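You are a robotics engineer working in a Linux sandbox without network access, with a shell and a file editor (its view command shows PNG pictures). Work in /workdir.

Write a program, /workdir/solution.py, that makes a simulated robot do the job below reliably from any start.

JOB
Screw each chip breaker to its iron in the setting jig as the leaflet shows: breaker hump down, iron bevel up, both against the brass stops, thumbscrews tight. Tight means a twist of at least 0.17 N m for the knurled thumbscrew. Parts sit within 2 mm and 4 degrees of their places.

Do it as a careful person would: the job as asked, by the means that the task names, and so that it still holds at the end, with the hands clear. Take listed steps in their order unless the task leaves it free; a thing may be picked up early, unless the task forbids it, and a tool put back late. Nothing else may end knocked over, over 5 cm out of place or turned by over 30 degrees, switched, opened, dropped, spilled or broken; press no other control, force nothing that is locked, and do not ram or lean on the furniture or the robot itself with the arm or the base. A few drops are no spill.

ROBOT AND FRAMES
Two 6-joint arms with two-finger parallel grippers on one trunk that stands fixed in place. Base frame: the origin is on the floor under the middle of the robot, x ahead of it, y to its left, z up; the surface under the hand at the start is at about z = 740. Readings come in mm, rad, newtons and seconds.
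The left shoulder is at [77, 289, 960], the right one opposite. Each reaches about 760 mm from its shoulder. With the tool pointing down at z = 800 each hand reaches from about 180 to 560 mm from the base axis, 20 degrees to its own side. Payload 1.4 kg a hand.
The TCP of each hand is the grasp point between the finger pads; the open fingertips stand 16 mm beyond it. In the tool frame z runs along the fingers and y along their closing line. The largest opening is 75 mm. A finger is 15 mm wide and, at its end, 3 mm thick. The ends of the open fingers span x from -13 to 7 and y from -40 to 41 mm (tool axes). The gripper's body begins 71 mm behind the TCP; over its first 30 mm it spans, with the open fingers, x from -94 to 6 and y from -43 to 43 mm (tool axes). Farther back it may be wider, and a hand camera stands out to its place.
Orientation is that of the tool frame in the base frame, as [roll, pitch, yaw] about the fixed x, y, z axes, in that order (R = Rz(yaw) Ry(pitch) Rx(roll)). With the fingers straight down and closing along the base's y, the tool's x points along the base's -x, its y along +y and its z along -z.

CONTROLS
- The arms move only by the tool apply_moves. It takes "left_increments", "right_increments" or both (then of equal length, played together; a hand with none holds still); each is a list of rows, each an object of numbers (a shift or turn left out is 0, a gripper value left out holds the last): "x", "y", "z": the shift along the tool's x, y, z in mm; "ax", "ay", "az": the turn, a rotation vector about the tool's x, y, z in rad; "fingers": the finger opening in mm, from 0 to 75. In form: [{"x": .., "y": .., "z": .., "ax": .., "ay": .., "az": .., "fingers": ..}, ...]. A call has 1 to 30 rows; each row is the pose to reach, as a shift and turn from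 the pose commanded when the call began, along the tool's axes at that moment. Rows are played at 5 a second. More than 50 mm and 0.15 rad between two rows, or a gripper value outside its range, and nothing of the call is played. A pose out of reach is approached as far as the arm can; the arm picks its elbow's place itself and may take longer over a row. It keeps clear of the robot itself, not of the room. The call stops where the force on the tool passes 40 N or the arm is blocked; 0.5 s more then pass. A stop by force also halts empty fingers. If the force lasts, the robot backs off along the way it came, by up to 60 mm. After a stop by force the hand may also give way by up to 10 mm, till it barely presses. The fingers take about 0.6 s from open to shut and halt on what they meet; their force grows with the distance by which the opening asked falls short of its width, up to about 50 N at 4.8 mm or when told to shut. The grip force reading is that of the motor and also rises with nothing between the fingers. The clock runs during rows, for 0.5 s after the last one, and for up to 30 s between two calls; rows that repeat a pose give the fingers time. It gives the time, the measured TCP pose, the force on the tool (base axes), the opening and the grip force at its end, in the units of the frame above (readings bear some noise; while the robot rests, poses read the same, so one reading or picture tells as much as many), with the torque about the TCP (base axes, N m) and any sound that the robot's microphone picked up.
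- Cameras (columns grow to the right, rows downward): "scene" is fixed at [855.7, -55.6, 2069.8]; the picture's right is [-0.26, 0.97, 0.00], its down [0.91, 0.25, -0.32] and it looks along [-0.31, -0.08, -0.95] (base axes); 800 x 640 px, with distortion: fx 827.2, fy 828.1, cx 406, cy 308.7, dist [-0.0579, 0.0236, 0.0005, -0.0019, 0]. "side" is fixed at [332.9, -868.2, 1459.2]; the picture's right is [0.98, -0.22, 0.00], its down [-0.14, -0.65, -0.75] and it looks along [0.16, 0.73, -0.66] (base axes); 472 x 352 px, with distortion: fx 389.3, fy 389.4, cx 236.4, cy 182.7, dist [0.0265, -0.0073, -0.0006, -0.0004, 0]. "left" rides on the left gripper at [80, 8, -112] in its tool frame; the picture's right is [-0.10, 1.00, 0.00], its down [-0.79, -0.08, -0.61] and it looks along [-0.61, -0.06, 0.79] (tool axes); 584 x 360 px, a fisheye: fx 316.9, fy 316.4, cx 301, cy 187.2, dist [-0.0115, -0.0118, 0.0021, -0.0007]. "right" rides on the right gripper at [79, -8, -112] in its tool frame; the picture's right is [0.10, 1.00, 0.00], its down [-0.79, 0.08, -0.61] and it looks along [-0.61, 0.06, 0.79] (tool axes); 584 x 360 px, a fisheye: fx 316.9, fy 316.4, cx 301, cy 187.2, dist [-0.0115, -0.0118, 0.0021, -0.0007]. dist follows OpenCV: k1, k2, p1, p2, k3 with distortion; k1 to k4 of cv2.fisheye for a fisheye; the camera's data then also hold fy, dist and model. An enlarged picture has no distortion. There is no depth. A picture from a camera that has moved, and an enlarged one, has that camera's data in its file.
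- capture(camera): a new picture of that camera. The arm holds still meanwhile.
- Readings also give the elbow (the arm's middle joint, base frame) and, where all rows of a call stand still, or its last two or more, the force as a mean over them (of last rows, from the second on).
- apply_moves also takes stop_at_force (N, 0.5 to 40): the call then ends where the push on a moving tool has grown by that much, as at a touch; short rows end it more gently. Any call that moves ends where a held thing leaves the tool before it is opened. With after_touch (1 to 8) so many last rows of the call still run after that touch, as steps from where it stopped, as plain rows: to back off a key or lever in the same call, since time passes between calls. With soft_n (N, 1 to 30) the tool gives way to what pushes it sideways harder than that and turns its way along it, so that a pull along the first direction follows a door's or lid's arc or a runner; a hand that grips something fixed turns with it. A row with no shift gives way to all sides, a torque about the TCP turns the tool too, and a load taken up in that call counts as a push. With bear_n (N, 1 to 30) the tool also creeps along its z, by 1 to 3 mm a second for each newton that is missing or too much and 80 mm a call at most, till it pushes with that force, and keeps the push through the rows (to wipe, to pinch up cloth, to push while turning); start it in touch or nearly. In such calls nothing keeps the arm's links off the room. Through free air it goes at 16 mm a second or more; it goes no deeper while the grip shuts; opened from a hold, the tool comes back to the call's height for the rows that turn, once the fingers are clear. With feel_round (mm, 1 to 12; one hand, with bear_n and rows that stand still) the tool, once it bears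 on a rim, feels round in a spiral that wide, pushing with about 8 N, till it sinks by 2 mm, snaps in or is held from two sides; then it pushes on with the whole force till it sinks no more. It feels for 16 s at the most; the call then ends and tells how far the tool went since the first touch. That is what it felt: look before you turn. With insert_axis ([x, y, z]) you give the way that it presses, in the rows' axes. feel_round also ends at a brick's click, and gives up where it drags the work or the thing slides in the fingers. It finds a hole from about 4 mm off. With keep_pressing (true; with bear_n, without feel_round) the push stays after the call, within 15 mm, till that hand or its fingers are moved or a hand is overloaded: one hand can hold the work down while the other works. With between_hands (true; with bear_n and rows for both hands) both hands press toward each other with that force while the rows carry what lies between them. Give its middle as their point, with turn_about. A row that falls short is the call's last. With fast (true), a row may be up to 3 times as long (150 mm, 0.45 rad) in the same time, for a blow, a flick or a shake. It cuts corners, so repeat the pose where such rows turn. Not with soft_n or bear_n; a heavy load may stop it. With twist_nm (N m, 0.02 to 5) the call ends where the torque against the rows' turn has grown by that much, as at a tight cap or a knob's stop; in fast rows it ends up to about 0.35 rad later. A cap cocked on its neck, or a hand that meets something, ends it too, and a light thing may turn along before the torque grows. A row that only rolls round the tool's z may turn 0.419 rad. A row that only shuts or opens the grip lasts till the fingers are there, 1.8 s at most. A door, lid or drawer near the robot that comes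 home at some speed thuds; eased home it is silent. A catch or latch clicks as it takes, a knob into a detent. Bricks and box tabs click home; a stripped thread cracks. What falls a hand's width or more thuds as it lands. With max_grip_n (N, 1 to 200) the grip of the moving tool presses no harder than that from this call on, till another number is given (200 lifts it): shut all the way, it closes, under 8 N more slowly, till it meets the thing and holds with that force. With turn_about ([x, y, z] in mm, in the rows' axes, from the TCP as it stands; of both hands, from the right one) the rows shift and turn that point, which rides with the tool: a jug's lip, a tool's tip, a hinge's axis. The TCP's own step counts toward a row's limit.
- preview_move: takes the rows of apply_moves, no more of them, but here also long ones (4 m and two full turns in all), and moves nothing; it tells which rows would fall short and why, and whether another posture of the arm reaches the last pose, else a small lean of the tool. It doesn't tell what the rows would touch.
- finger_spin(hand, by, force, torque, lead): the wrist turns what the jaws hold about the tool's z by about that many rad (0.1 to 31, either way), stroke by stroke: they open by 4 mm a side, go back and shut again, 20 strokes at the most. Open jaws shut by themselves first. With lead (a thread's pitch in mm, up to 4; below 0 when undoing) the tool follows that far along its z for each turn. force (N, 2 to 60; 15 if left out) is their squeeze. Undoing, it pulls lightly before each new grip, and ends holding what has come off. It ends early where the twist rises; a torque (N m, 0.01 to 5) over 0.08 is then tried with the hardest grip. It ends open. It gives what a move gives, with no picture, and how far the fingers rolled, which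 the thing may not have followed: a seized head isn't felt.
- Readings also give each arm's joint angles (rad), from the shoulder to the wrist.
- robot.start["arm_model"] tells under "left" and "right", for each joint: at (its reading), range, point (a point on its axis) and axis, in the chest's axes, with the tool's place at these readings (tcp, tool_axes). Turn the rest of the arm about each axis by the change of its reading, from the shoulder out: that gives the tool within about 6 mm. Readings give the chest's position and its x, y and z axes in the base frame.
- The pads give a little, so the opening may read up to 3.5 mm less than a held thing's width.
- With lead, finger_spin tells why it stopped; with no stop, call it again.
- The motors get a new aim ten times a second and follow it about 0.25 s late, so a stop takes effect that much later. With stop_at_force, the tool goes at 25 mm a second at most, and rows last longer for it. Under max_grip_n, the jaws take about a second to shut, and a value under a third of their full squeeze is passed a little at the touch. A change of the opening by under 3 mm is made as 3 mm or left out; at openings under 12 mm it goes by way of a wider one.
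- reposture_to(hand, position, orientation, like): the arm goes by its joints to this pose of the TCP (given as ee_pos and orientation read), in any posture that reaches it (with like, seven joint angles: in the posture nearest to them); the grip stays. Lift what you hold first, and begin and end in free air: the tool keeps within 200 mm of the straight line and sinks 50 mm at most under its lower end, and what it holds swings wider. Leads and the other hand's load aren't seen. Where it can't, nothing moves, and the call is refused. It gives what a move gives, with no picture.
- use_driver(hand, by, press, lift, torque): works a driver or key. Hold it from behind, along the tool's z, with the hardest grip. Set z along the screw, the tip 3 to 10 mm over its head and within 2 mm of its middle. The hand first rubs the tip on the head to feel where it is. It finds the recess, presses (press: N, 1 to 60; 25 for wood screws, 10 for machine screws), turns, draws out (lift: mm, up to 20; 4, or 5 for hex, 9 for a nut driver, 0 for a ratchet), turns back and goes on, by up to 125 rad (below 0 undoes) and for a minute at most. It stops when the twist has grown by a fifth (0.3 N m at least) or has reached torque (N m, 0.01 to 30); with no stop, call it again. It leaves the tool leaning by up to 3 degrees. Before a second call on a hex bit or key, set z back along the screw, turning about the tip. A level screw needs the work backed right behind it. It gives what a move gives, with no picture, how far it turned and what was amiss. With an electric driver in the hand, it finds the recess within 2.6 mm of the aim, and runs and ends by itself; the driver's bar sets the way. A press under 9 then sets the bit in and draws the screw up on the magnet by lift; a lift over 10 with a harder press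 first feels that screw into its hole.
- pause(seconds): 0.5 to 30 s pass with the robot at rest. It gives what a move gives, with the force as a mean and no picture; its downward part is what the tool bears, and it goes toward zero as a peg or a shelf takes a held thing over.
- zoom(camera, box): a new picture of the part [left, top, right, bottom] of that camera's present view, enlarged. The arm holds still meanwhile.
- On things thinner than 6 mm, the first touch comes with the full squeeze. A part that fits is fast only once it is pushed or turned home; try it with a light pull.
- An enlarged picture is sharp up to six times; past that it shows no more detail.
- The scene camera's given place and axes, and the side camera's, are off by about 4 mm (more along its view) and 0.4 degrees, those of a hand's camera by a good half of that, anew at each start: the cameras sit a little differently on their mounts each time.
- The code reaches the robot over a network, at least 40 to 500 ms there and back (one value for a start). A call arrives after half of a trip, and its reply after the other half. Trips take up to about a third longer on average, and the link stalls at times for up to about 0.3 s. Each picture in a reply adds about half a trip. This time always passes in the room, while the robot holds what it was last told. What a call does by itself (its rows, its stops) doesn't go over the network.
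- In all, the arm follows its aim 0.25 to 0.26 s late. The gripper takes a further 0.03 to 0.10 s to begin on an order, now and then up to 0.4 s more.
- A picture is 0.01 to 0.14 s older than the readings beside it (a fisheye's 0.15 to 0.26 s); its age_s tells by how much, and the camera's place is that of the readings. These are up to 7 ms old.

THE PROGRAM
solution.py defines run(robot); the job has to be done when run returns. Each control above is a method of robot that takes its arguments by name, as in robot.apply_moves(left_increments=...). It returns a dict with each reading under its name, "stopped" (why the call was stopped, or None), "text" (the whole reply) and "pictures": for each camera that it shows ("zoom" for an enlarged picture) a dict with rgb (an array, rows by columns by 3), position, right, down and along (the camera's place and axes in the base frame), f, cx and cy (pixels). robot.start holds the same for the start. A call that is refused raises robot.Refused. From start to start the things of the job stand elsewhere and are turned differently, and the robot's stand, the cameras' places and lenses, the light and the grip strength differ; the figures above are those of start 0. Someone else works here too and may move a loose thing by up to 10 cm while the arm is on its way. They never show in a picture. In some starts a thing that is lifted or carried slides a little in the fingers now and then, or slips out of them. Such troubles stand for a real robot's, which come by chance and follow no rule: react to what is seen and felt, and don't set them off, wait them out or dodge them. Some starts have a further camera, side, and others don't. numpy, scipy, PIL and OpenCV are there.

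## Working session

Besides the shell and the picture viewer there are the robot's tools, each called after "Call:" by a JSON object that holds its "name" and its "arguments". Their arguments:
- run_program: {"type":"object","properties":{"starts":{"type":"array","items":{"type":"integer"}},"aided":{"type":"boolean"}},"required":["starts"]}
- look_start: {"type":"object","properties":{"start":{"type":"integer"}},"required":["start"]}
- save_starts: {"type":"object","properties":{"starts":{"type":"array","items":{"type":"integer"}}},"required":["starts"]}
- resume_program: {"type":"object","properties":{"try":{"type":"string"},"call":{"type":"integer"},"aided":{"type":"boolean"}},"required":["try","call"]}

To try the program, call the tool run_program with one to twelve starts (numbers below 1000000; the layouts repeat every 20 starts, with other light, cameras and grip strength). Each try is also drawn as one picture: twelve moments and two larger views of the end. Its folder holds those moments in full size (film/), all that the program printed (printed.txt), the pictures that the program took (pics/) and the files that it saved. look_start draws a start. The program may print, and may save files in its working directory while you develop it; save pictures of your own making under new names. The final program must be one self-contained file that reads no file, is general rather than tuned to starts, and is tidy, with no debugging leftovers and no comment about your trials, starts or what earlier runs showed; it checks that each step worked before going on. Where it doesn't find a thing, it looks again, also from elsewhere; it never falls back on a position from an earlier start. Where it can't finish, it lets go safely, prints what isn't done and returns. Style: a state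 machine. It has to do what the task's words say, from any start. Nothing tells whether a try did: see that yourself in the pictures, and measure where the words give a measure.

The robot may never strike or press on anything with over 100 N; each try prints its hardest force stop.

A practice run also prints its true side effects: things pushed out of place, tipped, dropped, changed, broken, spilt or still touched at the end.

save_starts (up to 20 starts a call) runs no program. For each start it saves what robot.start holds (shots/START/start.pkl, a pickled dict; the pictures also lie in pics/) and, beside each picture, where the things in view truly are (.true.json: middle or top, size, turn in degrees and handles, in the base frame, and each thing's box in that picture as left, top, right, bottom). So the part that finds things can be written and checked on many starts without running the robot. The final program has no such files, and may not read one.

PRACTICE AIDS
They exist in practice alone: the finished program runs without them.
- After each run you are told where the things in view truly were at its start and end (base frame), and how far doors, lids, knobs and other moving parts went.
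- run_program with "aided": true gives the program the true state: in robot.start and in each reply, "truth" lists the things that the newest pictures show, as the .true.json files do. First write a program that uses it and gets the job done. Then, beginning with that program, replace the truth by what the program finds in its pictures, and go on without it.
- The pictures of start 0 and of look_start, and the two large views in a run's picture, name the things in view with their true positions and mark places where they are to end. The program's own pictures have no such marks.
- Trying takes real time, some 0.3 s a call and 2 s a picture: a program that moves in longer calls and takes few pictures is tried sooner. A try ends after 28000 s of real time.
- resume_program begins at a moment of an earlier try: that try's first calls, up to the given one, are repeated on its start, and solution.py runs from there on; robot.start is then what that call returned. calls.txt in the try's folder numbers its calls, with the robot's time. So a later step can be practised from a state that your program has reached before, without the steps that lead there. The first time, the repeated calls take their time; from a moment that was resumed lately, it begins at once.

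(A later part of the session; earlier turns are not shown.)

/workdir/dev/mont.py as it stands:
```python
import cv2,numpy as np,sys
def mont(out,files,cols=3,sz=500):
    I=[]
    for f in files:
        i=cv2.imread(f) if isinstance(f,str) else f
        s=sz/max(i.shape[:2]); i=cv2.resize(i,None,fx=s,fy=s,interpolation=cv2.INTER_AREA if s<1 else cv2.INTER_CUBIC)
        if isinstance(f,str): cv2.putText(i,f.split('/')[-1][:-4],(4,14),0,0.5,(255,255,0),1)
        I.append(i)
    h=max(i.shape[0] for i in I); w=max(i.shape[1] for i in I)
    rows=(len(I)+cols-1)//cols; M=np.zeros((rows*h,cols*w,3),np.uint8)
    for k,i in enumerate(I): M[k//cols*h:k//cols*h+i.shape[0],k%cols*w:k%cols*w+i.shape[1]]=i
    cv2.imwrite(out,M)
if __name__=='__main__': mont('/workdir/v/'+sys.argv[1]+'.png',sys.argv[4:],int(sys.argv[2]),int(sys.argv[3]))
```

```bash
cd /workdir; cat src/e_bench.py; sed -n '/^class Screw/,$p' src/c_things.py
```

```text
# ---------------------------------------------------------------- the bench and the plans

HOVER, WRIST_LAG, STROKE_STEP = 30.0, 20.0, 6 * DEG
FAINT, FOUND, PLAIN = 0.45, 0.62, 0.78
Move = namedtuple("Move", "cost thing arm hand goal how opening")
Stroke = namedtuple("Stroke", "cost arm lean depth yaws")


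def clearance(places, points, ground):
    """From 0 to 3: how far the hand's points stay off the station and the things on it."""
    spots = carry(places, points)
    heights = spots[..., 2] - np.clip(0.12 * (8 - points[:, 2]), 0, 8)
    grade = sum((heights >= ground.at(spots, reach) - 0.1).all(-1) for reach in (1, 3, 5))
    return grade * (LEAFLET.room(carry(places, OPEN_HAND)).min(-1) > 8)


def effort(arm, hands, points, ground):
    """What it costs to have the hand at each of some places: little with room and reach to spare."""
    cost = np.full(hands.shape[:-2], np.inf)
    fit = (hands[..., 2, 2] < -0.66) & (abs(hands[..., 2, 1]) < 0.55)
    fit[fit] = posture(arm.station @ hands[fit], arm.foot).margin > -25
    if fit.any():
        cost[fit] = np.array([np.inf, 2.0, 0.5, 0])[clearance(hands[fit], points, ground)]
        fit = np.isfinite(cost)
    if fit.any():
        margin = np.minimum(arm.margin(hands[fit]), arm.margin(shift(z=HOVER) @ hands[fit]) + 4)
        cost[fit] += (np.where(margin < 8, np.inf, np.interp(margin, (8, 16, 35), (2, 0.6, 0)))
                      + 15 * hands[fit][:, 2, 1] ** 2 + 12 * (1 + hands[fit][:, 2, 2]) ** 2)
    return cost


def turning(screw, yaws, lean, depth):
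    """The hand on an upright screw whose head is at a point."""
    return pose(position=screw) @ gripping(yaws, lean, depth)


class Bench:
    """What is known of the table, and the ways to look at it and to move over it."""

    def __init__(self, robot):
        self.robot, self.station, self.scene = robot, None, None
        self.arms = [Arm(robot, name) for name in ("left", "right")]
        self.breakers, self.irons = ([Plate(bay, is_iron) for bay in BAYS] for is_iron in (False, True))
        self.screws = [Screw() for _ in BAYS]
        self.things = self.irons[::-1] + self.breakers[::-1] + self.screws
        self.held = self.in_hand = None
        self.chance = np.random.default_rng(1)

    def ground(self, but=None):
        """The relief of the station and of the things known to lie on it."""
        skins = [carry(thing.place, thing.skin) for thing in self.things
                 if thing.place is not None and thing not in (but, self.held)]
        return STATION_RELIEF.with_points(np.concatenate(skins)) if skins else STATION_RELIEF

    def hole(self, bay):
        """The place of a screw that stands on the first turn of the thread in a bay's breaker."""
        breaker = self.breakers[BAYS.index(bay)]
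        middle = carry(breaker.seat, (breaker.front - Plate.HOLE_BACK) * X)
        return shift(*middle[:2], Screw.TIGHT_HEIGHT + Screw.TURNS * Screw.PITCH)

    # moving

    def travel(self, arm, goal, fingers=None):
        """Up, across and down to a place, as low as is clear, with the other arm out of the way."""
        for other in self.arms:
            if other is not arm:
                self.park(other)
        points = hand_points(arm.opening, max(arm.opening, fingers or 0))
        if self.held:
            points = np.r_[points, carry(self.in_hand, self.held.skin[::40])]
        ground, start = self.ground(), arm.place
        for height in min(start[2, 3], goal[2, 3]) + np.array([0, 10, 20, 35, 55, 80, 110, 150, 200]):
            first, last = arm.raised(start, height), arm.raised(goal, height)
            route = arm.route(arm.as_read(first), arm.as_read(last), 25.0)
            spots = carry(inverse(arm.station) @ moved(route, arm.stray(route)), points)
            spare = 6 + np.minimum(0.08 * np.linalg.norm(route[:, :3, 3] - arm.read[:3, 3], axis=1), 14)
            if ((spots[..., 2] - ground.at(spots, 10)).min(1) > spare).all() and (
                    LEAFLET.room(spots).min() > 3
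                    and arm.leeway(route).min() > min(0, arm.leeway(arm.read))):
                break
        else:
            raise Trouble(f"no clear way for the {arm.name} arm")
        if apart(start, first)[0] > 4:
            arm.go(first, pace=25)
        arm.go(last, fingers=fingers)
        if apart(last, goal)[0] > 1:
            arm.go(goal, pace=20)

    def park(self, arm):
        if apart(arm.read, arm.parking)[0] > 40:
            if self.station is not None and arm.place[2, 3] < 150:
                arm.go(arm.raised(arm.place, 170), pace=25)
            arm.go_read([arm.parking], fingers=60)

    # looking

    def look(self, arm):
        """A picture of a hand's camera, which also tells where that hand truly is."""
        if self.held:
            self.held.place = arm.place @ self.in_hand
        view = arm.view(self.things)
        view.matched = arm.learn(view)
        if self.held:
            self.held.place = arm.place @ self.in_hand
        return view

    def viewpoint(self, arm, spot, gap):
        """A place of the hand from which its camera sees a spot and the jig, a new one each time."""
        yaw, lean, gaps = grid_of(np.arange(-180, 180, 15) * DEG, np.array([-10, 5, 20, 32, 42]) * DEG,
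                                  (gap, gap - 30, gap + 40))
        hands, points = pose(hand_axes(yaw, lean), spot) @ shift(z=-gaps), hand_points(60, 60)
        marks = carry(inverse(hands @ arm.mount), STATION_EDGES[0][::25])
        share = (abs(marks[..., :2]) < marks[..., 2:] * (1.1, 0.55)).all(-1).mean(1)
        target, ground, lowest = carry(self.station, spot - 30 * X), self.ground(), carry(hands, points)
        blocked = DECK.hit(target, (self.station @ hands @ arm.mount)[:, :3, 3] - target)[0] < 1
        blocked |= (lowest[..., 2] - ground.at(lowest, 10)).min(1) < 25
        cost = (effort(arm, hands, points, ground) - 2 * np.sqrt(share) + abs(gaps - gap) / 60
                + 1.2 * self.chance.random(len(hands)) + np.where(blocked, np.inf, 0))
        return cost.min() + (apart(arm.read, arm.parking)[0] < 40), arm, hands[cost.argmin()]

    def tour(self, spots, arms=None, gap=110.0):
        """Views of the hands' cameras at those of some spots that one can be pointed at."""
        for spot in spots:
            cost, arm, hand = min((self.viewpoint(arm, spot, gap) for arm in arms or self.arms),
                                  key=lambda option: option[0])
            if np.isfinite(cost):
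                self.travel(arm, hand)
                yield self.look(arm)

    def overview(self):
        """A picture of the scene camera with both arms parked. The first finds the station."""
        for arm in self.arms:
            self.park(arm)
        picture = self.robot.capture(camera="scene")["pictures"]["scene"]
        camera, pivot = camera_place(picture), pose(position=STATION_MIDDLE)
        if self.scene is None:
            views = [View(picture, "scene", inverse(guess) @ camera) for guess in station_guesses(picture)]
            fits = [match_station(view, pivot, spread_of(4, 8, 0.6, 1.2)) for view in views]
            fit, view = max(zip(fits, views), key=lambda each: each[0].matched)
            if fit.share < 0.3:
                raise Trouble("the setting jig isn't to be seen")
            station = camera @ inverse(view.place)
            self.station = pose(turn_about(Z, turn_vector(station[:3, :3])[2]),
                                (*station[:2, 3], TABLE_HEIGHT))
            for arm in self.arms:
                arm.station = self.station
            self.scene = (view.place @ inverse(camera), view.wood_colour())
        return View(picture, "scene", self.scene[0] @ camera, (), self.things, self.scene[1])

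    def enlarged(self, view, spot, radius):
        """A closer look at a part of a view that is still the camera's present one."""
        picture = self.robot.zoom(camera=view.camera, box=view.box_round(spot, radius))["pictures"]["zoom"]
        swing = pose(camera_place(view.lens)[:3, :3].T @ camera_place(picture)[:3, :3])
        own = [(body, inverse(swing) @ place) for body, place in view.own]
        return View(picture, view.camera, view.place @ swing, own, self.things, view.wood)

    def sighting(self, thing, view, near=None):
        """The best match of a lying thing in a view: near a place, or else anywhere."""
        ground, best = self.ground(but=thing), Sighting(None, 0.0)
        if isinstance(thing, Plate):
            return thing.sighting(view, ground, near)
        holes = [self.hole(iron.bay) for iron in self.irons if iron.seated]
        for place in [pose(position=spot) for spot in thing.spots(view, ground)] if near is None else [near]:
            if best.rating < FOUND and view.frames(place[:3, 3]):
                best = thing.sighting(self.enlarged(view, place[:3, 3], 30), ground, place, holes)
        return best

    def notice(self, view, things):
        """Looks in a view for those of some things whose place isn't known."""
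        for thing in things:
            for near in (None,) if thing.last_place is None else (thing.last_place, None):
                if thing.place is None and view.wood is not None:
                    sighting = self.sighting(thing, view, near)
                    if sighting.rating > FOUND:
                        thing.place = sighting.place

    # planning

    def efforts(self, thing, place, ground):
        """The cost of each arm's every way to hold the thing at a place, and the hand's places."""
        hands, points = place @ thing.holds, hand_points(thing.width, thing.opening)
        costs = np.stack([effort(arm, hands, points, ground) for arm in self.arms])
        return costs.min(2), hands[np.arange(len(hands)), costs.argmin(2)]

    def next_move(self, thing, goals, wavering=0.0):
        """The first move of the best plan that brings a thing to one of some goals."""
        ground = self.ground(but=thing)
        places = [thing.place] + list(goals)
        costs, hands = zip(*(self.efforts(thing, place, ground) for place in places))
        own = thing.hold_costs + wavering * self.chance.random(costs[0].shape)
        costs, shifts = np.array(costs), []
        if (costs[0] + costs[1:] + own).min() > 3:
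            shifts = (self.drags if isinstance(thing, Plate) else self.pinches)(thing, ground)
            places += thing.rests(ground) + [move.goal for move in shifts]
            costs = np.r_[costs, np.reshape([self.efforts(thing, place, ground)[0]
                                             for place in places[len(costs):]], (-1, *own.shape))]
        to_go = np.full(len(places), np.inf)
        for _ in range(3):
            to_go[1:1 + len(goals)] = 0
            ends = costs + to_go[:, None, None] + own
            ends[len(places) - len(shifts):] = np.inf
            to_go = 3 + (costs + ends.min(0)).min((1, 2))
        totals = costs[0] + ends[1:]
        goal, arm, way = np.unravel_index(totals.argmin(), totals.shape)
        moves = [Move(totals.min(), thing, self.arms[arm], hands[0][arm, way], places[goal + 1],
                      "grasp", thing.opening)]
        moves += [move._replace(cost=move.cost + rest - 3)
                  for move, rest in zip(shifts, to_go[len(places) - len(shifts):])]
        return min(moves, key=lambda move: move.cost)

    @staticmethod
    def adjusted(move, planned):
        """The move with its hand carried along to where the thing has now been seen."""
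        thing = move.thing
        change = change_between(planned, thing.place)
        if isinstance(thing, Screw):
            change[3:] = np.cross(planned[:3, 2], thing.place[:3, 2])
        return move._replace(hand=moved(planned, change) @ inverse(planned) @ move.hand)

    def drags(self, plate, ground):
        """Moves that draw a plate toward the robot under the fingertips, over what it lies on."""
        aside, yaw, lean = grid_of((-12, 0, 12), np.arange(-45, 46, 15) * DEG,
                                   np.array([10, 20, 28, 35, 42]) * DEG)
        spots = carry(plate.place, np.outer(aside, Y))
        hands = pose(hand_axes(yaw, lean), spots + Z) @ shift(x=-7.0, z=-FINGERTIP)
        points, moves = hand_points(30, 30), []
        for arm in self.arms:
            start = effort(arm, hands, points, ground) + yaw ** 2 + abs(aside) / 40
            for distance in np.arange(15, 200, 15):
                goal = shift(x=-distance) @ plate.place
                firm = plate.lies_firmly(goal[None].copy(), ground)[0]
                if not firm or ground.at(carry(goal, plate.dots), 8).max() > goal[2, 3] - 1.5:
                    break
                cost = start + effort(arm, shift(x=-distance - WRIST_LAG) @ hands, points, ground) / 2
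                if np.isfinite(cost.min()) and distance >= 30:
                    moves.append(Move(1 + cost.min() / 2 + distance / 200, plate, arm,
                                      hands[cost.argmin()], goal, "drag", 30))
        return moves

    def pinches(self, screw, ground):
        """Moves that take a screw out of a tight spot, held any way round, to a free one."""
        yaw, lean, rise, aside, off = grid_of(
            np.arange(-180, 180, 15) * DEG, np.arange(-20, 41, 10) * DEG, (4, 7, 10), (-4, 0, 4), (-3, 0, 3))
        corners = carry(screw.place, screw.corners)
        foot = np.r_[(corners.min(0) + corners.max(0))[:2] / 2, corners[:, 2].min()]
        hands = pose(position=foot + np.outer(rise, Z)) @ gripping(yaw, lean, 0) @ shift(aside, off)
        moves = []
        for arm, opening in product(self.arms, (30, 37)):
            cost = (effort(arm, hands, hand_points(screw.width, opening), ground)
                    + rise / 4 + abs(aside) / 5 + (abs(off) + 3) / (opening - 27))
            cost += 0.5 * self.chance.random(len(hands))
            moves += [Move(5 + cost.min(), screw, arm, hands[cost.argmin()],
                           pose(position=spot - foot) @ screw.place, "pinch", opening)
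                      for spot in screw.free_spots(ground) if np.isfinite(cost.min())]
        return moves

    def best_stroke(self, screw, wavering=0.0):
        """The arm, lean and sweep of the hand with which a screw in the jig is best turned."""
        ground, options = self.ground(but=screw), [Stroke(np.inf, None, 0, 0, [])]
        head = np.r_[screw.place[:2, 3], Screw.TIGHT_HEIGHT]
        points = hand_points(screw.width, screw.opening)
        for arm, lean in product(self.arms, np.array([12, 20, 27, 33, 38, 43]) * DEG):
            depth = (4.6 - 6 * np.sin(lean)) / np.cos(lean)
            heading = posture(self.station @ turning(head, 0, lean, depth), arm.foot).joints[0]
            yaws = heading + np.arange(18, -19, -1) * STROKE_STEP
            hands = turning(head + Z, yaws, lean, depth)
            costs = effort(arm, hands, points, ground)
            rows = arm.rows_needed(arm.as_read(hands), GENTLE_BEND)
            for first, count in product(range(len(yaws)), range(5, 21, 2)):
                if first + count < len(yaws) and rows[first:first + count].sum() < 30:
                    sweep = slice(first, first + count + 1)
                    cost = ((20 + rows[first:first + count].sum()) / count + costs[sweep].max() / 2
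                            + abs(yaws[sweep].mean() - heading) / 3)
                    options.append(Stroke(cost + wavering * self.chance.random(), arm, lean, depth,
                                          yaws[sweep]))
        return min(options, key=lambda option: option.cost)
class Screw(Thing):
    """A thumbscrew. Its frame lies in the middle of its head, z pointing away from the shank."""

    RADIUS, HALF_HEAD, SHANK_RADIUS, TIP, GRIP_FORCE = 11.25, 5.0, 3.8, 12.3, 30
    PITCH, TURNS, TIGHT_HEIGHT = 1.0, 3.0, 35.0
    STEADY_TILTS = np.array([0, 45, 90, 180]) * DEG
    name, width, opening = "thumbscrew", 2 * RADIUS, 35.0
    bay, turns, tight = None, 0.0, False

    def __init__(self):
        def rings(radius, heights):
            return np.concatenate([arc(z * Z, radius, step=0.7).points for z in heights])

        ends = (self.HALF_HEAD, -self.HALF_HEAD)
        self.body = Body([prism(arc(0 * Z, self.RADIUS + 0.6, step=6).points[:, :2], 2, *ends[::-1]),
                          box(-4, 4, -4, 4, -self.TIP, -self.HALF_HEAD)])
        self.corners = np.r_[rings(self.RADIUS, ends)[::7], rings(self.SHANK_RADIUS, [-self.TIP])[::4]]
        self.skin = np.concatenate([rings(self.RADIUS, np.arange(-5, 5, 0.7)),
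                                    rings(self.SHANK_RADIUS, np.arange(-self.TIP, -5, 0.7))]
                                   + [rings(radius, ends) for radius in np.arange(0.5, 11, 0.7)])
        self.lines, self.parts = self.outline()
        lean, depth = grid_of(np.arange(-135, 180, 7.5) * DEG, (5.0, 3.0, 1.5))
        self.holds = gripping(np.arange(36) * 10 * DEG, lean[:, None], depth[:, None])
        self.hold_costs = np.interp(depth, (1.5, 3, 5), (1, 0.3, 0))

    def picked_up(self):
        super().picked_up()
        self.bay, self.turns = None, 0.0

    @staticmethod
    def attitudes(*kinds):
        """Some ways for a screw to lie, each kind given as a tilt and its number of directions."""
        return np.concatenate([turn_about(Z, np.arange(count) * 2 * np.pi / count)
                               @ turn_about(Y, degrees * DEG) for degrees, count in kinds])

    def resting_heights(self, places, ground):
        points = carry(places, self.corners)
        return places[..., 2, 3] + (ground.at(points, -3) - points[..., 2]).max(-1)

    def outline(self):
        """The lines seen of a screw from its +x side and above, each with the brass on its left."""
        def half(radius, z, first, count=14):
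            angles = (first + np.linspace(0, 180, count + 1)) * DEG
            return np.stack([radius * np.cos(angles), radius * np.sin(angles), z + 0 * angles], -1)

        def flank(radius, top, bottom):
            arch = half(radius, bottom, -90, int(radius * 1.3))
            return np.r_[np.linspace(arch[0] + (top - bottom) * Z, arch[0], 4, endpoint=False), arch,
                         np.linspace(arch[-1], arch[-1] + (top - bottom) * Z, 5)[1:]]

        top, bottom = self.HALF_HEAD, 0.6 - self.HALF_HEAD
        lines = (half(self.RADIUS, top, 90), flank(self.RADIUS, top, bottom), half(self.RADIUS, top, -90),
                  flank(self.SHANK_RADIUS, bottom, -self.TIP))
        return (np.concatenate([np.stack([line[:-1], line[1:]]) for line in lines], 1),
                np.concatenate([[index] * (len(line) - 1) for index, line in enumerate(lines)]))

    def evidence(self, portrait, places, width):
        """How well a portrait bears out each place: in mm of outline, and as a share of it."""
        middle, axis = places[:, :3, 3], places[:, :3, 2]
        sight = unit(portrait.eye - middle)
        rise = dot(axis, sight)[:, None]
        up, slant = axis * np.sign(rise), np.sqrt(np.maximum(1 - rise ** 2, 0))
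        across = unit(np.cross(up, sight))
        crease, shank = self.parts == 2, self.parts == 3
        lines = self.lines[:, None] * np.where(shank, np.sign(rise), 1)[..., None]
        starts, ends = middle[:, None] + lines @ np.stack([np.cross(across, up), across, up], 1)
        brass, colour, length = portrait.steps(starts, ends, width)
        x, y, z = self.lines.mean(0).T
        on_head = shank & (np.hypot(x - (self.HALF_HEAD + z) * slant / (abs(rise) + 1e-6), y) < self.RADIUS)
        length *= ~(on_head & (rise > 0)) * np.where(crease, np.minimum(x * slant / 3, 1), 1)
        colour = colour / (colour + 12)
        seen = np.where(crease | on_head, colour, 0.75 * brass / (abs(brass) + 8) + 0.35 * colour)
        return (length * (seen - 0.4)).sum(1), (length * seen).sum(1) / np.maximum(length.sum(1), 35)

    def best_place(self, portrait, places, spread, doubt):
        """Breeds places from the likeliest so far, by ever smaller changes drawn from a spread."""
        chance, root = np.random.default_rng(0), np.linalg.cholesky(spread)
        for step, width in enumerate((1.5, 1.0, 1.0, 0.6, 0.6, 0.45, 0.45, 0.45)):
            scores = self.evidence(portrait, places, width)[0] - doubt(places)
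            best = places[np.argsort(-scores)[:25]]
            changes = 0.8 * 0.7 ** step * chance.normal(size=(250, 6)) @ root.T
            places = np.r_[best, moved(np.repeat(best, 10, 0), changes)]
        return Sighting(best[0], self.evidence(portrait, best[:1], 0.45)[1][0])

    def measure(self, view, start, spread):
        """The screw's place by its outline, where the start is known to within a spread."""
        def doubt(places):
            changes = change_between(start, places)
            return 0.5 * dot(changes @ np.linalg.inv(spread), changes)

        changes = np.random.default_rng(0).normal(size=(600, 6)) @ np.linalg.cholesky(spread).T
        return self.best_place(Portrait(view, start[:3, 3], self), moved(start, changes), spread, doubt)

    def spots(self, view, ground):
        """Where patches of brass of about a screw's size lie that aren't accounted for."""
        mask = cv2.morphologyEx(np.uint8(blurred(view.brass, 1.0) > 22), cv2.MORPH_OPEN, np.ones((3, 3)))
        _, _, stats, middles = cv2.connectedComponentsWithStats(mask)
        eye = view.place[:3, 3]
        known = [each.place[:3, 3] for each in view.things
                 if isinstance(each, Screw) and each is not self and each.place is not None]
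        for area, middle in zip(stats[1:, cv2.CC_STAT_AREA], middles[1:]):
            ray = view.ray(middle)
            line = eye + np.outer((np.arange(55.0, 3, -1) - eye[2]) / min(ray[2], -0.1), ray)
            spot = line[np.argmax(line[:, 2] <= ground.at(line, -3) + 12)]
            area = area * (np.linalg.norm(spot - eye) / view.lens["f"]) ** 2
            if (80 < area < 1400 and TABLE_EDGE_X < spot[0] < 60 and abs(spot[1]) < NEIGHBOURS_Y
                    and STATION.stuff[STATION.hit(eye, ray[None])[1][0]] != BRASS
                    and all(np.linalg.norm(line - each, axis=1).min() > 12 for each in known)):
                yield spot

    def sighting(self, view, ground, near, holes=()):
        """The best match of the screw near a place: lying in any way, or standing in a hole."""
        on_flat = np.ptp(ground.at(near[:3, 3] + arc(0 * Z, self.RADIUS).points)) < 2

        def doubt(places):
            tilts = np.arccos(places[:, 2, 2].clip(-1, 1))
            odd = abs(tilts[:, None] - self.STEADY_TILTS).min(1) / (2.5 * DEG)
            afloat = places[:, 2, 3] - self.resting_heights(places, ground)
            return (1.5 if on_flat else 0.6) * np.log(1 + odd ** 2) + 1.5 * np.log(1 + afloat ** 2)

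        portrait = Portrait(view, near[:3, 3], self)
        spots = near[:3, 3] + level_grid((-8, 9), (-8, 9), 0.0, 2.0).reshape(-1, 3) @ portrait.axes
        attitudes = np.r_[self.attitudes((0, 1), (22, 8), (45, 16), (90, 16), (180, 1)), near[None, :3, :3]]
        places = pose(attitudes[:, None], spots).reshape(-1, 4, 4)
        rays = places[:, :3, 3] - portrait.eye
        rise = self.resting_heights(places, ground) - places[:, 2, 3]
        places[:, :3, 3] += rays * (rise / rays[:, 2])[:, None]
        kinds = np.digitize(places[:, 2, 2], (0.8, 0.99))
        along = np.r_[3 * portrait.axes[2], 0, 0, 0]
        spread = spread_of(1.2, 1.0, 5, 10) + np.outer(along, along)
        lying = [self.best_place(portrait, places[kinds == kind], spread, doubt) for kind in range(3)]
        standing = [self.measure(view, shift(z=-1.5) @ hole, spread_of(1, 1.5, 3, 1))
                    for hole in holes if apart(hole, near)[0] < 12]
        places = np.array([each.place for each in lying + standing])
        doubts = np.r_[doubt(places[:3]), [-1.0] * len(standing)]
        return (lying + standing)[np.argmax(self.evidence(portrait, places, 0.45)[0] - doubts)]

    @staticmethod
    def free_spots(ground):
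        """A few spots, well apart, where the ground is level all round."""
        spots = level_grid((-300, -130), (-270, 181), 0.0, 10.0).reshape(-1, 3)
        spots[:, 2] = ground.at(spots)
        spots = spots[ground.at(spots, 28) - ground.at(spots, -28) < 1]
        wishes = np.array([(-270, 120, 0), (-270, -130, 0), (-190, 160, 0), (-190, -170, 0), (-150, -265, 0)])
        return spots[np.unique(np.linalg.norm(spots - wishes[:, None], axis=2).argmin(1))]

    def rests(self, ground):
        """Free places where the screw may be set down for a new hold; from 105 it drops on its rim."""
        found = [pose(position=hole + self.TIP * Z) for hole in HOLDER_HOLES
                 if ground.at(hole, 25) < HOLDER_TOP + 1]
        for spot in self.free_spots(ground):
            places = pose(self.attitudes((0, 1), (45, 4), (90, 4), (105, 4)), spot)
            places[:, 2, 3] = self.resting_heights(places, ground)
            found += list(places)
        return found
```

```bash
cd /workdir; for r in runs/035_start106 runs/035_start102; do echo == $r; grep -n "stroke\|REACH_SCREW\|LEAVE\|TROUBLE" $r/log.txt | sed 's/^[0-9]*://' | cut -c1-150 | tail -62; done
```

```text
== runs/035_start106
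[504 829]   stroke 2.32 (-78 76 47 yaw79 lean20 cant0) T [-0.1   0.    0.07] F [-3. -2.  9.] true(-75 80 32 y59 t0 top41)
[511 841]   stroke 2.39 (-79 77 48 yaw77 lean20 cant0) T [ 0.01 -0.04 -0.04] F [-6. -2.  1.] true(-75 80 32 y33 t0 top41)
[518 852]   stroke 2.46 (-78 76 47 yaw79 lean20 cant1) T [-0.06  0.01  0.01] F [-6. -2.  8.] true(-75 80 32 y11 t0 top40)
[525 864]   stroke 2.52 (-79 77 48 yaw77 lean20 cant0) T [0.02 0.09 0.04] F [-6. -4.  0.] true(-75 80 32 y346 t0 top41)
[534 876]   stroke 2.60 (-78 76 47 yaw80 lean20 cant1) T [-0.14  0.06  0.01] F [ 2.  0. 11.] true(-75 80 32 y324 t0 top40)
[540 887]   stroke 2.66 (-78 77 48 yaw77 lean20 cant0) T [-0.02  0.09 -0.01] F [-6. -2.  1.] true(-75 80 32 y302 t0 top40)
[547 898]   stroke 2.73 (-78 77 47 yaw80 lean20 cant0) T [-0.15  0.02  0.03] F [ 1.  1. 10.] true(-75 80 32 y279 t0 top40)
[553 909]   stroke 2.79 (-78 77 48 yaw77 lean21 cant0) T [-0.02  0.06  0.01] F [-5. -2. -0.] true(-75 80 32 y254 t0 top40)
[561 920]   stroke 2.86 (-78 77 47 yaw79 lean20 cant1) T [-0.04 -0.03  0.02] F [2. 1. 9.] true(-75 80 31 y232 t0 top40)
[568 932]   stroke 2.93 (-78 77 48 yaw76 lean20 cant0) T [0.03 0.1  0.01] F [-5. -3.  0.] true(-75 80 31 y209 t0 top40)
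[575 944]   stroke 3.00 (-78 76 47 yaw80 lean20 cant1) T [-0.07 -0.07  0.11] F [ 2.  0. 12.] true(-75 80 31 y187 t0 top40)
[582 954]   stroke 3.06 (-77 77 49 yaw98 lean20 cant0) T [-0.03 -0.01 -0.06] F [-7. -4. -1.] true(-75 80 32 y183 t0 top40)
[591 966]   stroke 3.08 (-78 77 49 yaw94 lean21 cant-0) T [-0.01  0.18  0.  ] F [-5. -2.  1.] true(-75 80 31 y173 t0 top40)
[592 968] LEAVE_SCREW
[637 1018] REACH_SCREW
[649 1044]   stroke 0.00 (-75 2 49 yaw-32 lean12 cant0) T [-0.19  0.11  0.11] F [5. 2. 6.] true(-75 0 34 y314 t0 top43)
[656 1061]   stroke 0.31 (-76 2 50 yaw-23 lean12 cant0) T [-0.05  0.01 -0.1 ] F [-5. -1. -0.] true(-75 0 34 y207 t0 top43)
[663 1074]   stroke 0.60 (-79 -2 49 yaw58 lean12 cant0) T [-0.02  0.27  0.04] F [4. 1. 8.] true(-75 0 34 y184 t0 top42)
[672 1088]   stroke 0.67 (-79 1 50 yaw8 lean12 cant0) T [-0.06 -0.02 -0.09] F [-1.  0.  1.] true(-75 0 34 y112 t0 top42)
[679 1099]   stroke 0.87 (-79 -2 48 yaw58 lean12 cant0) T [-0.22  0.21  0.08] F [-1.  0.  7.] true(-75 0 33 y89 t0 top42)
[684 1113]   stroke 0.93 (-76 2 48 yaw-32 lean12 cant1) T [-0.23 -0.11  0.15] F [-6. -3.  7.] true(-75 0 33 y338 t0 top42)
[691 1128]   stroke 1.25 (-82 -2 49 yaw35 lean11 cant0) T [-0.1  -0.06 -0.07] F [1. 2. 1.] true(-75 0 33 y290 t0 top42)
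[700 1140]   stroke 1.38 (-79 -2 48 yaw58 lean11 cant0) T [-0.11  0.23  0.08] F [5. 1. 9.] true(-75 0 33 y265 t0 top42)
[707 1155]   stroke 1.44 (-79 3 49 yaw-14 lean11 cant0) T [-0.24  0.08 -0.03] F [4. 2. 4.] true(-75 0 33 y168 t0 top41)
[714 1167]   stroke 1.71 (-79 -3 48 yaw58 lean11 cant1) T [-0.24  0.12  0.07] F [ 3.  1. 12.] true(-75 0 33 y143 t0 top41)
[721 1181]   stroke 1.77 (-80 -1 49 yaw20 lean12 cant0) T [-0.07  0.06 -0.1 ] F [-5. -1.  3.] true(-75 0 33 y81 t0 top41)
[730 1193]   stroke 1.94 (-77 -1 49 yaw73 lean12 cant0) T [-0.01  0.09 -0.11] F [-4. -1.  0.] true(-75 0 33 y73 t0 top41)
[731 1195] LEAVE_SCREW
[750 1220] TROUBLE grasp the thumbscrew isn't in the fingers: they are 32.5 mm apart
[796 1276] REACH_SCREW
[808 1302]   stroke 0.00 (-76 -87 49 yaw-17 lean12 cant0) T [-0.07  0.01 -0.07] F [1. 1. 2.] true(-75 -88 34 y25 t0 top43)
[813 1312]   stroke 0.21 (-78 -88 49 yaw35 lean11 cant0) T [0.14 0.01 0.05] F [-3. -0.  7.] true(-75 -88 34 y0 t0 top43)
[819 1325]   stroke 0.28 (-75 -87 50 yaw-25 lean12 cant0) T [-0.03  0.03 -0.11] F [-0.  0.  0.] true(-75 -89 34 y276 t0 top43)
[828 1338]   stroke 0.51 (-80 -90 49 yaw36 lean11 cant0) T [-0.04  0.36  0.14] F [-2. -1.  6.] true(-75 -89 34 y253 t0 top42)
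[835 1354]   stroke 0.58 (-74 -88 48 yaw-53 lean13 cant0) T [-0.23  0.47  0.18] F [3. 0. 8.] true(-76 -88 34 y141 t0 top42)
[842 1370]   stroke 0.89 (-75 -87 49 yaw-12 lean12 cant0) T [-0.07 -0.02 -0.12] F [ 1. -1.  2.] true(-75 -88 33 y69 t0 top42)
[849 1382]   stroke 1.08 (-79 -90 48 yaw36 lean11 cant0) T [-0.04  0.1   0.09] F [-5. -1.  8.] true(-75 -88 33 y46 t0 top42)
[858 1398]   stroke 1.15 (-72 -88 49 yaw-26 lean13 cant-0) T [-0.05 -0.1  -0.1 ] F [-1.  0.  2.] true(-76 -88 33 y320 t0 top42)
[865 1410]   stroke 1.38 (-76 -88 48 yaw36 lean12 cant0) T [-0.08  0.48  0.12] F [ 5.  1. 10.] true(-76 -88 33 y297 t0 top42)
[872 1423]   stroke 1.45 (-75 -87 50 yaw-7 lean12 cant0) T [-0.05 -0.08 -0.14] F [-4. -0.  1.] true(-76 -88 33 y230 t0 top41)
[879 1435]   stroke 1.63 (-78 -88 48 yaw36 lean12 cant0) T [0.12 0.33 0.12] F [ 3. -0. 13.] true(-75 -88 33 y207 t0 top41)
[888 1450]   stroke 1.70 (-71 -88 49 yaw-10 lean13 cant0) T [-0.16 -0.02 -0.11] F [2. 1. 4.] true(-76 -88 33 y139 t0 top41)
[895 1461]   stroke 1.89 (-72 -85 48 yaw36 lean13 cant0) T [0.15 0.45 0.21] F [ 5.  1. 12.] true(-76 -88 32 y119 t0 top41)
[902 1474]   stroke 1.95 (-72 -87 49 yaw10 lean13 cant0) T [-0.09 -0.11 -0.1 ] F [-6. -0.  3.] true(-75 -88 32 y73 t0 top41)
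[909 1485]   stroke 2.09 (-74 -87 48 yaw35 lean13 cant0) T [0.26 0.36 0.15] F [ 3.  1. 15.] true(-76 -88 32 y49 t0 top41)
[918 1499]   stroke 2.15 (-71 -86 49 yaw-2 lean13 cant0) T [-0.12 -0.11 -0.09] F [2. 1. 3.] true(-75 -88 32 y346 t0 top41)
[925 1511]   stroke 2.32 (-74 -85 48 yaw36 lean13 cant0) T [ 0.12 -0.19  0.17] F [-4.  2. 15.] true(-75 -88 32 y323 t0 top41)
[932 1523]   stroke 2.39 (-75 -86 49 yaw10 lean12 cant0) T [-0.08 -0.04 -0.06] F [-3.  1.  4.] true(-76 -88 32 y274 t0 top41)
[937 1531] TROUBLE turn_screw the thumbscrew isn't between the fingers
[939 1534] REACH_SCREW
[955 1562]   stroke 2.52 (-86 -92 49 yaw29 lean10 cant0) T [-0.13  0.19 -0.04] F [0. 1. 2.] true(-75 -88 32 y238 t0 top40)
[962 1572]   stroke 2.62 (-77 -88 47 yaw42 lean12 cant0) T [-0.05  0.32  0.12] F [ 0.  0. 13.] true(-76 -88 32 y212 t0 top40)
[969 1587]   stroke 2.69 (-73 -90 47 yaw-37 lean14 cant-0) T [-0.05  0.05  0.1 ] F [-1. -1. 14.] true(-76 -88 31 y112 t0 top40)
[978 1602]   stroke 2.97 (-73 -84 49 yaw36 lean13 cant1) T [-0.17 -0.04 -0.12] F [-0.  1.  5.] true(-75 -88 31 y84 t0 top40)
[985 1612]   stroke 3.05 (-74 -85 47 yaw42 lean13 cant0) T [-0.17 -0.12  0.07] F [-3.  4. 15.] true(-75 -88 31 y62 t0 top40)
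[992 1622]   stroke 3.11 (-74 -82 50 yaw60 lean14 cant1) T [-0.03 -0.15 -0.11] F [-2.  1.  4.] true(-75 -88 31 y56 t0 top40)
[999 1632]   stroke 3.13 (-74 -85 47 yaw42 lean13 cant0) T [0.2  0.06 0.23] F [-3.  2. 15.] true(-75 -88 31 y34 t0 top40)
[1008 1642]   stroke 3.19 (-73 -82 50 yaw59 lean14 cant1) T [-0.07 -0.16 -0.1 ] F [-4.  1.  4.] true(-75 -88 31 y28 t0 top40)
[1015 1653]   stroke 3.20 (-76 -87 47 yaw42 lean13 cant0) T [0.11 0.5  0.14] F [-3.  2. 16.] true(-75 -88 31 y5 t0 top40)
[1022 1662]   stroke 3.27 (-73 -81 50 yaw61 lean14 cant1) T [-0.05 -0.1  -0.2 ] F [-5.  0.  2.] true(-75 -88 31 y1 t0 top40)
[1029 1671]   stroke 3.28 (-74 -83 50 yaw55 lean14 cant1) T [-0.14 -0.15 -0.16] F [-2.  1.  3.] true(-75 -88 31 y351 t0 top40)
[1030 1673] LEAVE_SCREW
== runs/035_start102
[329 622] REACH_SCREW
[341 653]   stroke 0.00 (-76 2 48 yaw-27 lean12 cant0) T [ 0.16 -0.09  0.05] F [-2. -2.  3.] true(-75 0 34 y122 t0 top43)
[347 670]   stroke 0.32 (-76 1 49 yaw-27 lean12 cant0) T [-0.11  0.18  0.05] F [-2. -0.  3.] true(-75 0 34 y9 t0 top42)
[353 687]   stroke 0.63 (-76 1 48 yaw-28 lean12 cant0) T [-0.12  0.2   0.05] F [-3. -1.  4.] true(-75 0 33 y256 t0 top42)
[360 705]   stroke 0.95 (-77 1 48 yaw-28 lean12 cant-0) T [-0.05  0.1   0.08] F [-4. -2.  4.] true(-75 0 33 y141 t0 top42)
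[367 723]   stroke 1.26 (-75 1 48 yaw-27 lean12 cant0) T [ 0.01 -0.17  0.1 ] F [-6. -4.  4.] true(-75 0 33 y27 t0 top41)
[373 740]   stroke 1.58 (-76 1 48 yaw-28 lean12 cant0) T [-0.11  0.09  0.08] F [-6. -3.  4.] true(-75 0 32 y274 t0 top41)
[380 758]   stroke 1.89 (-76 1 46 yaw-28 lean12 cant0) T [ 0.08 -0.08  0.05] F [-6. -4.  1.] true(-75 0 32 y160 t0 top41)
[389 778]   stroke 2.21 (-76 1 48 yaw-27 lean12 cant0) T [ 0.04 -0.19  0.12] F [-7. -5.  4.] true(-75 0 32 y47 t0 top40)
[396 796]   stroke 2.52 (-76 1 46 yaw-27 lean12 cant0) T [-0.01  0.1   0.1 ] F [3. 1. 2.] true(-75 0 31 y293 t0 top40)
[403 815]   stroke 2.84 (-76 1 48 yaw14 lean12 cant-0) T [ 0.06  0.02 -0.04] F [3. 3. 1.] true(-75 0 31 y220 t0 top40)
[408 826]   stroke 3.04 (-77 -2 47 yaw76 lean12 cant0) T [ 0.01  0.08 -0.1 ] F [-5. -3. -0.] true(-75 0 31 y210 t0 top40)
[409 828] LEAVE_SCREW
[456 899] REACH_SCREW
[468 926]   stroke 0.00 (-76 -85 48 yaw-37 lean12 cant0) T [-0.07  0.19  0.07] F [-6. -2.  4.] true(-75 -88 34 y280 t0 top43)
[474 943]   stroke 0.31 (-76 -87 48 yaw-37 lean12 cant-0) T [ 0.08 -0.2   0.06] F [-6. -2.  4.] true(-75 -88 34 y166 t0 top42)
[480 960]   stroke 0.63 (-76 -87 49 yaw-37 lean12 cant0) T [-0.25  0.11  0.07] F [4. 2. 7.] true(-75 -88 33 y52 t0 top42)
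[488 979]   stroke 0.94 (-75 -87 48 yaw-37 lean13 cant0) T [-0.12  0.13  0.07] F [-2. -1.  4.] true(-75 -88 33 y300 t0 top42)
[495 997]   stroke 1.26 (-76 -87 47 yaw-37 lean12 cant0) T [-0.11  0.16  0.06] F [-4. -1.  4.] true(-75 -88 33 y187 t0 top41)
[501 1014]   stroke 1.58 (-76 -87 47 yaw-37 lean12 cant0) T [-0.17  0.3   0.04] F [4. 1. 5.] true(-75 -88 32 y73 t0 top41)
[508 1032]   stroke 1.89 (-76 -87 47 yaw-37 lean12 cant0) T [-0.13  0.18  0.06] F [-3. -1.  5.] true(-75 -88 32 y320 t0 top41)
[516 1051]   stroke 2.21 (-76 -87 46 yaw-37 lean12 cant0) T [-0.13  0.16  0.05] F [-3. -0.  4.] true(-75 -88 32 y207 t0 top40)
[522 1068]   stroke 2.52 (-76 -86 45 yaw-37 lean12 cant0) T [-0.13 -0.07  0.04] F [-4. -1.  3.] true(-75 -88 32 y94 t0 top40)
[528 1085]   stroke 2.83 (-77 -88 47 yaw1 lean12 cant-0) T [-0.06  0.03 -0.02] F [-1. -0.  2.] true(-75 -88 31 y18 t0 top40)
[534 1098]   stroke 3.04 (-77 -90 47 yaw66 lean12 cant0) T [-0.03  0.12 -0.13] F [-2. -0.  0.] true(-75 -88 31 y8 t0 top40)
[535 1100] LEAVE_SCREW
[582 1178] REACH_SCREW
[597 1215]   stroke 0.00 (-76 83 49 yaw-83 lean20 cant-0) T [ 0.   -0.04  0.08] F [-7.  3.  4.] true(-75 80 34 y44 t0 top43)
[603 1232]   stroke 0.25 (-76 83 48 yaw-83 lean20 cant-0) T [-0.09 -0.08  0.05] F [-6.  3.  1.] true(-75 80 34 y315 t0 top43)
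[608 1246]   stroke 0.50 (-77 82 49 yaw-83 lean20 cant-0) T [-0.08 -0.09  0.09] F [-8.  4.  4.] true(-75 80 34 y227 t0 top42)
[617 1267]   stroke 0.75 (-76 82 48 yaw-83 lean20 cant-0) T [-0.03 -0.06  0.02] F [-5.  3.  4.] true(-75 80 33 y138 t0 top42)
[622 1282]   stroke 1.00 (-77 83 48 yaw-83 lean20 cant-0) T [-0.12 -0.02 -0.01] F [-8.  5.  4.] true(-75 80 33 y49 t0 top42)
[628 1299]   stroke 1.24 (-77 83 48 yaw-83 lean20 cant-0) T [0.11 0.16 0.02] F [-4.  2.  3.] true(-75 80 33 y320 t0 top42)
[635 1317]   stroke 1.49 (-76 85 47 yaw-83 lean20 cant0) T [ 0.   -0.03  0.05] F [-6.  2.  2.] true(-75 80 33 y230 t0 top41)
[642 1335]   stroke 1.74 (-76 83 48 yaw-83 lean20 cant-0) T [-0.06 -0.31  0.1 ] F [-9.  5.  4.] true(-75 80 32 y140 t0 top41)
[647 1350]   stroke 1.99 (-77 82 48 yaw-83 lean20 cant-0) T [-0.07  0.05  0.05] F [-2.  1.  4.] true(-75 80 32 y51 t0 top41)
[654 1368]   stroke 2.24 (-77 83 46 yaw-83 lean20 cant-0) T [0.03 0.05 0.06] F [-7.  4.  3.] true(-75 80 32 y322 t0 top40)
[660 1385]   stroke 2.49 (-75 83 48 yaw-83 lean20 cant0) T [0.22 0.05 0.07] F [ 6. -5.  6.] true(-75 80 32 y232 t0 top40)
[667 1402]   stroke 2.74 (-77 82 47 yaw-83 lean20 cant-0) T [-0.09 -0.09  0.05] F [-6.  3.  5.] true(-75 80 31 y142 t0 top40)
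[674 1419]   stroke 2.98 (-79 80 47 yaw-16 lean20 cant-0) T [ 0.    0.02 -0.1 ] F [-5.  4. -0.] true(-75 80 32 y119 t0 top40)
[681 1433]   stroke 3.05 (-78 80 47 yaw-16 lean20 cant-0) T [-0.03 -0.01  0.17] F [ 4. -2.  3.] true(-75 80 31 y96 t0 top40)
[688 1445]   stroke 3.11 (-78 80 48 yaw7 lean20 cant-1) T [ 0.02 -0.04  0.01] F [-2.  2. -0.] true(-75 80 32 y97 t1 top40)
[695 1456]   stroke 3.11 (-78 80 47 yaw6 lean20 cant-0) T [ 0.01 -0.09 -0.12] F [-8.  6. -0.] true(-75 80 31 y97 t0 top40)
[696 1458] LEAVE_SCREW
```

```bash
cd /workdir/dev; cat lib.py | head -40; cat stub.py; cat ed.py; W=200 ./lg 035_start106 796 940 "XXXX" | grep -v "STOPPED\|TEXT" | cut -c1-130 | head -70
```

```text
import glob,sys,pickle,json,time
_src=''.join(open(f).read() for f in sorted(glob.glob('/workdir/src/[a-z]_*.py')))
import os; _p=f"/tmp/_sol{abs(hash(len(_src)))}.py"; open(_p,"w").write(_src); exec(compile(_src,_p,"exec"),globals())
np.set_printoptions(linewidth=200,suppress=True,precision=2)
from mont import mont
def shot(s): return pickle.load(open(f'/workdir/shots/{s}/start.pkl','rb'))
def shot_truth(s):
    T=[]
    for f in glob.glob(f'/workdir/shots/{s}/pics/*.true.json'):
        t=json.load(open(f)); t=t if isinstance(t,list) else t.get('things',t)
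        T+=[x for x in t if not any(y['centre']==x['centre'] for y in T)]
    return T
NB={0:(510,110),1:(510,160),2:(460,160),3:(360,160),4:(560,60),5:(410,110),6:(460,110),7:(510,260),8:(410,110),9:(410,160),10:(510,60),11:(460,110),12:(510,160),13:(460,210),14:(410,210),15:(460,110),16:(460,210),17:(560,210),18:(510,110),19:(460,160)}
def Jof(s): return np.array([NB[s%20][0]+115.3,NB[s%20][1]-240,740])
def overlay(view,pts,sc=1,im=None,col=(0,255,0)):
    if im is None: im=cv2.resize(np.uint8(view.rgb[...,::-1]),None,fx=sc,fy=sc,interpolation=cv2.INTER_CUBIC)
    if len(pts):
      for u in (view.pixels(pts)+.5)*sc-.5:
        if abs(u).max()<5000: cv2.circle(im,(int(round(u[0]*16)),int(round(u[1]*16))),12,col,-1,cv2.LINE_AA,4)
    return im
from rec import load
def views_of(run):
    L=load('/workdir/runs/'+run); pics={}; out=[]; truth=None; wood={}
    for n,k,d in L:
        if k=='call':
            truth=d[2].get('truth') or truth
            if d[2].get('pictures'): pics[n]=list(d[2]['pictures'].values())[0]
        if k=='view':
            v=View(pics[n],d['place'],(hand_body(d['opening']),inverse(d['mount'])) if 'mount' in d else None,[])
            if d['arm'] not in wood: wood[d['arm']]=v.wood_colour()
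            v.wood=wood[d['arm']]; v.n=n; v.d=d; v.truth=truth; v.tag=d['tag']; out.append(v)
    return out
def truth_plate(P,truth,J):
    t=[t for t in truth if t['name']==P.name.replace(' iron',' plane iron')]
    if not t: return None
    t=t[0]; c=np.array(t['centre'])-J; return pose(turn_about(Z,(t['yaw']+180)*DEG),(c[0],c[1],t['foot_top_z'][1]-740))
PLATES=[Plate(b,i) for i in(False,True) for b in BAYS]
def show(v,items,sc=1,im=None):
    for th,pl in items:
        for ch,e in th.outlines(v,pl): im=overlay(v,carry(pl,th.visible(v,pl,e).points),sc,im,(0,255,0) if ch.ndim==2 else (255,0,255))
import sys; sys.path.insert(0,'/workdir/dev')
from harness import main
def run(robot): main(robot)
def sub(f,a,b):
    f='/workdir/src/'+f; s=open(f).read(); assert s.count(a)==1,(f,a,s.count(a)); open(f,'w').write(s.replace(a,b))
def between(f,a,b,new):
    f='/workdir/src/'+f; s=open(f).read(); i=s.index(a); j=s.index(b,i); open(f,'w').write(s[:i]+new+s[j:])
[796 1276]   sighting screw near (-75.6 -87.7 37.5 y0.2 t0.3@176) r0.83 true(-75 -88 34 y101 t0 top43)
[796 1276] CHOOSE
[796 1276] REACH_SCREW
[799 1283]   learn r ok 300 0.67 [-0.6 -0.6 -0.4] [-0.  -0.1 -0.2] (-77 -87 71 yaw-55 lean12 cant-0)
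[800 1283]   sighting screw near (-74.7 -88.1 37.4 y0.3 t1.2@178) r0.79 true(-75 -88 34 y101 t0 top43)
[804 1291]   learn r ok 209 0.71 [ 0.7 -0.7  0.7] [-0.2 -0.1 -0.2] (-76 -90 59 yaw58 lean12 cant-0)
[806 1295]   grip 21.1
[808 1302]   stroke 0.00 (-76 -87 49 yaw-17 lean12 cant0) T [-0.07  0.01 -0.07] F [1. 1. 2.] true(-75 -88 34 y25 t0 top43)
[811 1310]   grip 21.4
[813 1312]   stroke 0.21 (-78 -88 49 yaw35 lean11 cant0) T [0.14 0.01 0.05] F [-3. -0.  7.] true(-75 -88 34 y0 t0 top43)
[817 1318]   grip 21.4
[819 1325]   stroke 0.28 (-75 -87 50 yaw-25 lean12 cant0) T [-0.03  0.03 -0.11] F [-0.  0.  0.] true(-75 -89 34 y276 t0 top43)
[823 1332]   learn r ok 193 0.70 [-0.1 -0.5 -0.1] [-0.  0.  0.] (-78 -93 50 yaw59 lean11 cant-0)
[826 1336]   grip 21.4
[828 1338]   stroke 0.51 (-80 -90 49 yaw36 lean11 cant0) T [-0.04  0.36  0.14] F [-2. -1.  6.] true(-75 -89 34 y253 t0 top42)
[833 1345]   grip 21.1
[835 1354]   stroke 0.58 (-74 -88 48 yaw-53 lean13 cant0) T [-0.23  0.47  0.18] F [3. 0. 8.] true(-76 -88 34 y141 t0 top42)
[840 1364]   grip 21.1
[842 1370]   stroke 0.89 (-75 -87 49 yaw-12 lean12 cant0) T [-0.07 -0.02 -0.12] F [ 1. -1.  2.] true(-75 -88 33 y69 t0 top42)
[847 1379]   grip 21.1
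[849 1382]   stroke 1.08 (-79 -90 48 yaw36 lean11 cant0) T [-0.04  0.1   0.09] F [-5. -1.  8.] true(-75 -88 33 y46 t0 top42)
[853 1386]   learn r ok 212 0.70 [0.4 0.5 0.7] [-0.  -0.1  0. ] (-73 -86 50 yaw58 lean13 cant-0)
[856 1390]   grip 21.1
[858 1398]   stroke 1.15 (-72 -88 49 yaw-26 lean13 cant-0) T [-0.05 -0.1  -0.1 ] F [-1.  0.  2.] true(-76 -88 33 y320 t0 top42)
[863 1408]   grip 21.1
[865 1410]   stroke 1.38 (-76 -88 48 yaw36 lean12 cant0) T [-0.08  0.48  0.12] F [ 5.  1. 10.] true(-76 -88 33 y297 t0 top42)
[870 1417]   grip 21.4
[872 1423]   stroke 1.45 (-75 -87 50 yaw-7 lean12 cant0) T [-0.05 -0.08 -0.14] F [-4. -0.  1.] true(-76 -88 33 y230 t0 top41)
[877 1432]   grip 21.1
[879 1435]   stroke 1.63 (-78 -88 48 yaw36 lean12 cant0) T [0.12 0.33 0.12] F [ 3. -0. 13.] true(-75 -88 33 y207 t0 top41)
[883 1439]   learn r ok 217 0.71 [0.4 0.4 0.4] [ 0.1 -0.1  0.1] (-72 -86 50 yaw58 lean13 cant-0)
[886 1443]   grip 21.4
[888 1450]   stroke 1.70 (-71 -88 49 yaw-10 lean13 cant0) T [-0.16 -0.02 -0.11] F [2. 1. 4.] true(-76 -88 33 y139 t0 top41)
[893 1458]   grip 19.5
[895 1461]   stroke 1.89 (-72 -85 48 yaw36 lean13 cant0) T [0.15 0.45 0.21] F [ 5.  1. 12.] true(-76 -88 32 y119 t0 top41)
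[900 1468]   grip 21.1
[902 1474]   stroke 1.95 (-72 -87 49 yaw10 lean13 cant0) T [-0.09 -0.11 -0.1 ] F [-6. -0.  3.] true(-75 -88 32 y73 t0 top41)
[907 1482]   grip 20.8
[909 1485]   stroke 2.09 (-74 -87 48 yaw35 lean13 cant0) T [0.26 0.36 0.15] F [ 3.  1. 15.] true(-76 -88 32 y49 t0 top41)
[913 1489]   learn r ok 226 0.74 [0.4 2.5 0.4] [ 0.2 -0.2  0.2] (-70 -87 50 yaw58 lean12 cant0)
[916 1493]   grip 21.1
[918 1499]   stroke 2.15 (-71 -86 49 yaw-2 lean13 cant0) T [-0.12 -0.11 -0.09] F [2. 1. 3.] true(-75 -88 32 y346 t0 top41)
[923 1508]   grip 20.8
[925 1511]   stroke 2.32 (-74 -85 48 yaw36 lean13 cant0) T [ 0.12 -0.19  0.17] F [-4.  2. 15.] true(-75 -88 32 y323 t0 top41)
[930 1518]   grip 21.4
[932 1523]   stroke 2.39 (-75 -86 49 yaw10 lean12 cant0) T [-0.08 -0.04 -0.06] F [-3.  1.  4.] true(-76 -88 32 y274 t0 top41)
[937 1531]   grip 19.2
[937 1531] TROUBLE turn_screw the thumbscrew isn't between the fingers
[937 1531] PRINT turn_screw: the thumbscrew isn't between the fingers
[937 1531] RECOVER
[939 1534] CHOOSE
[939 1534] REACH_SCREW
```

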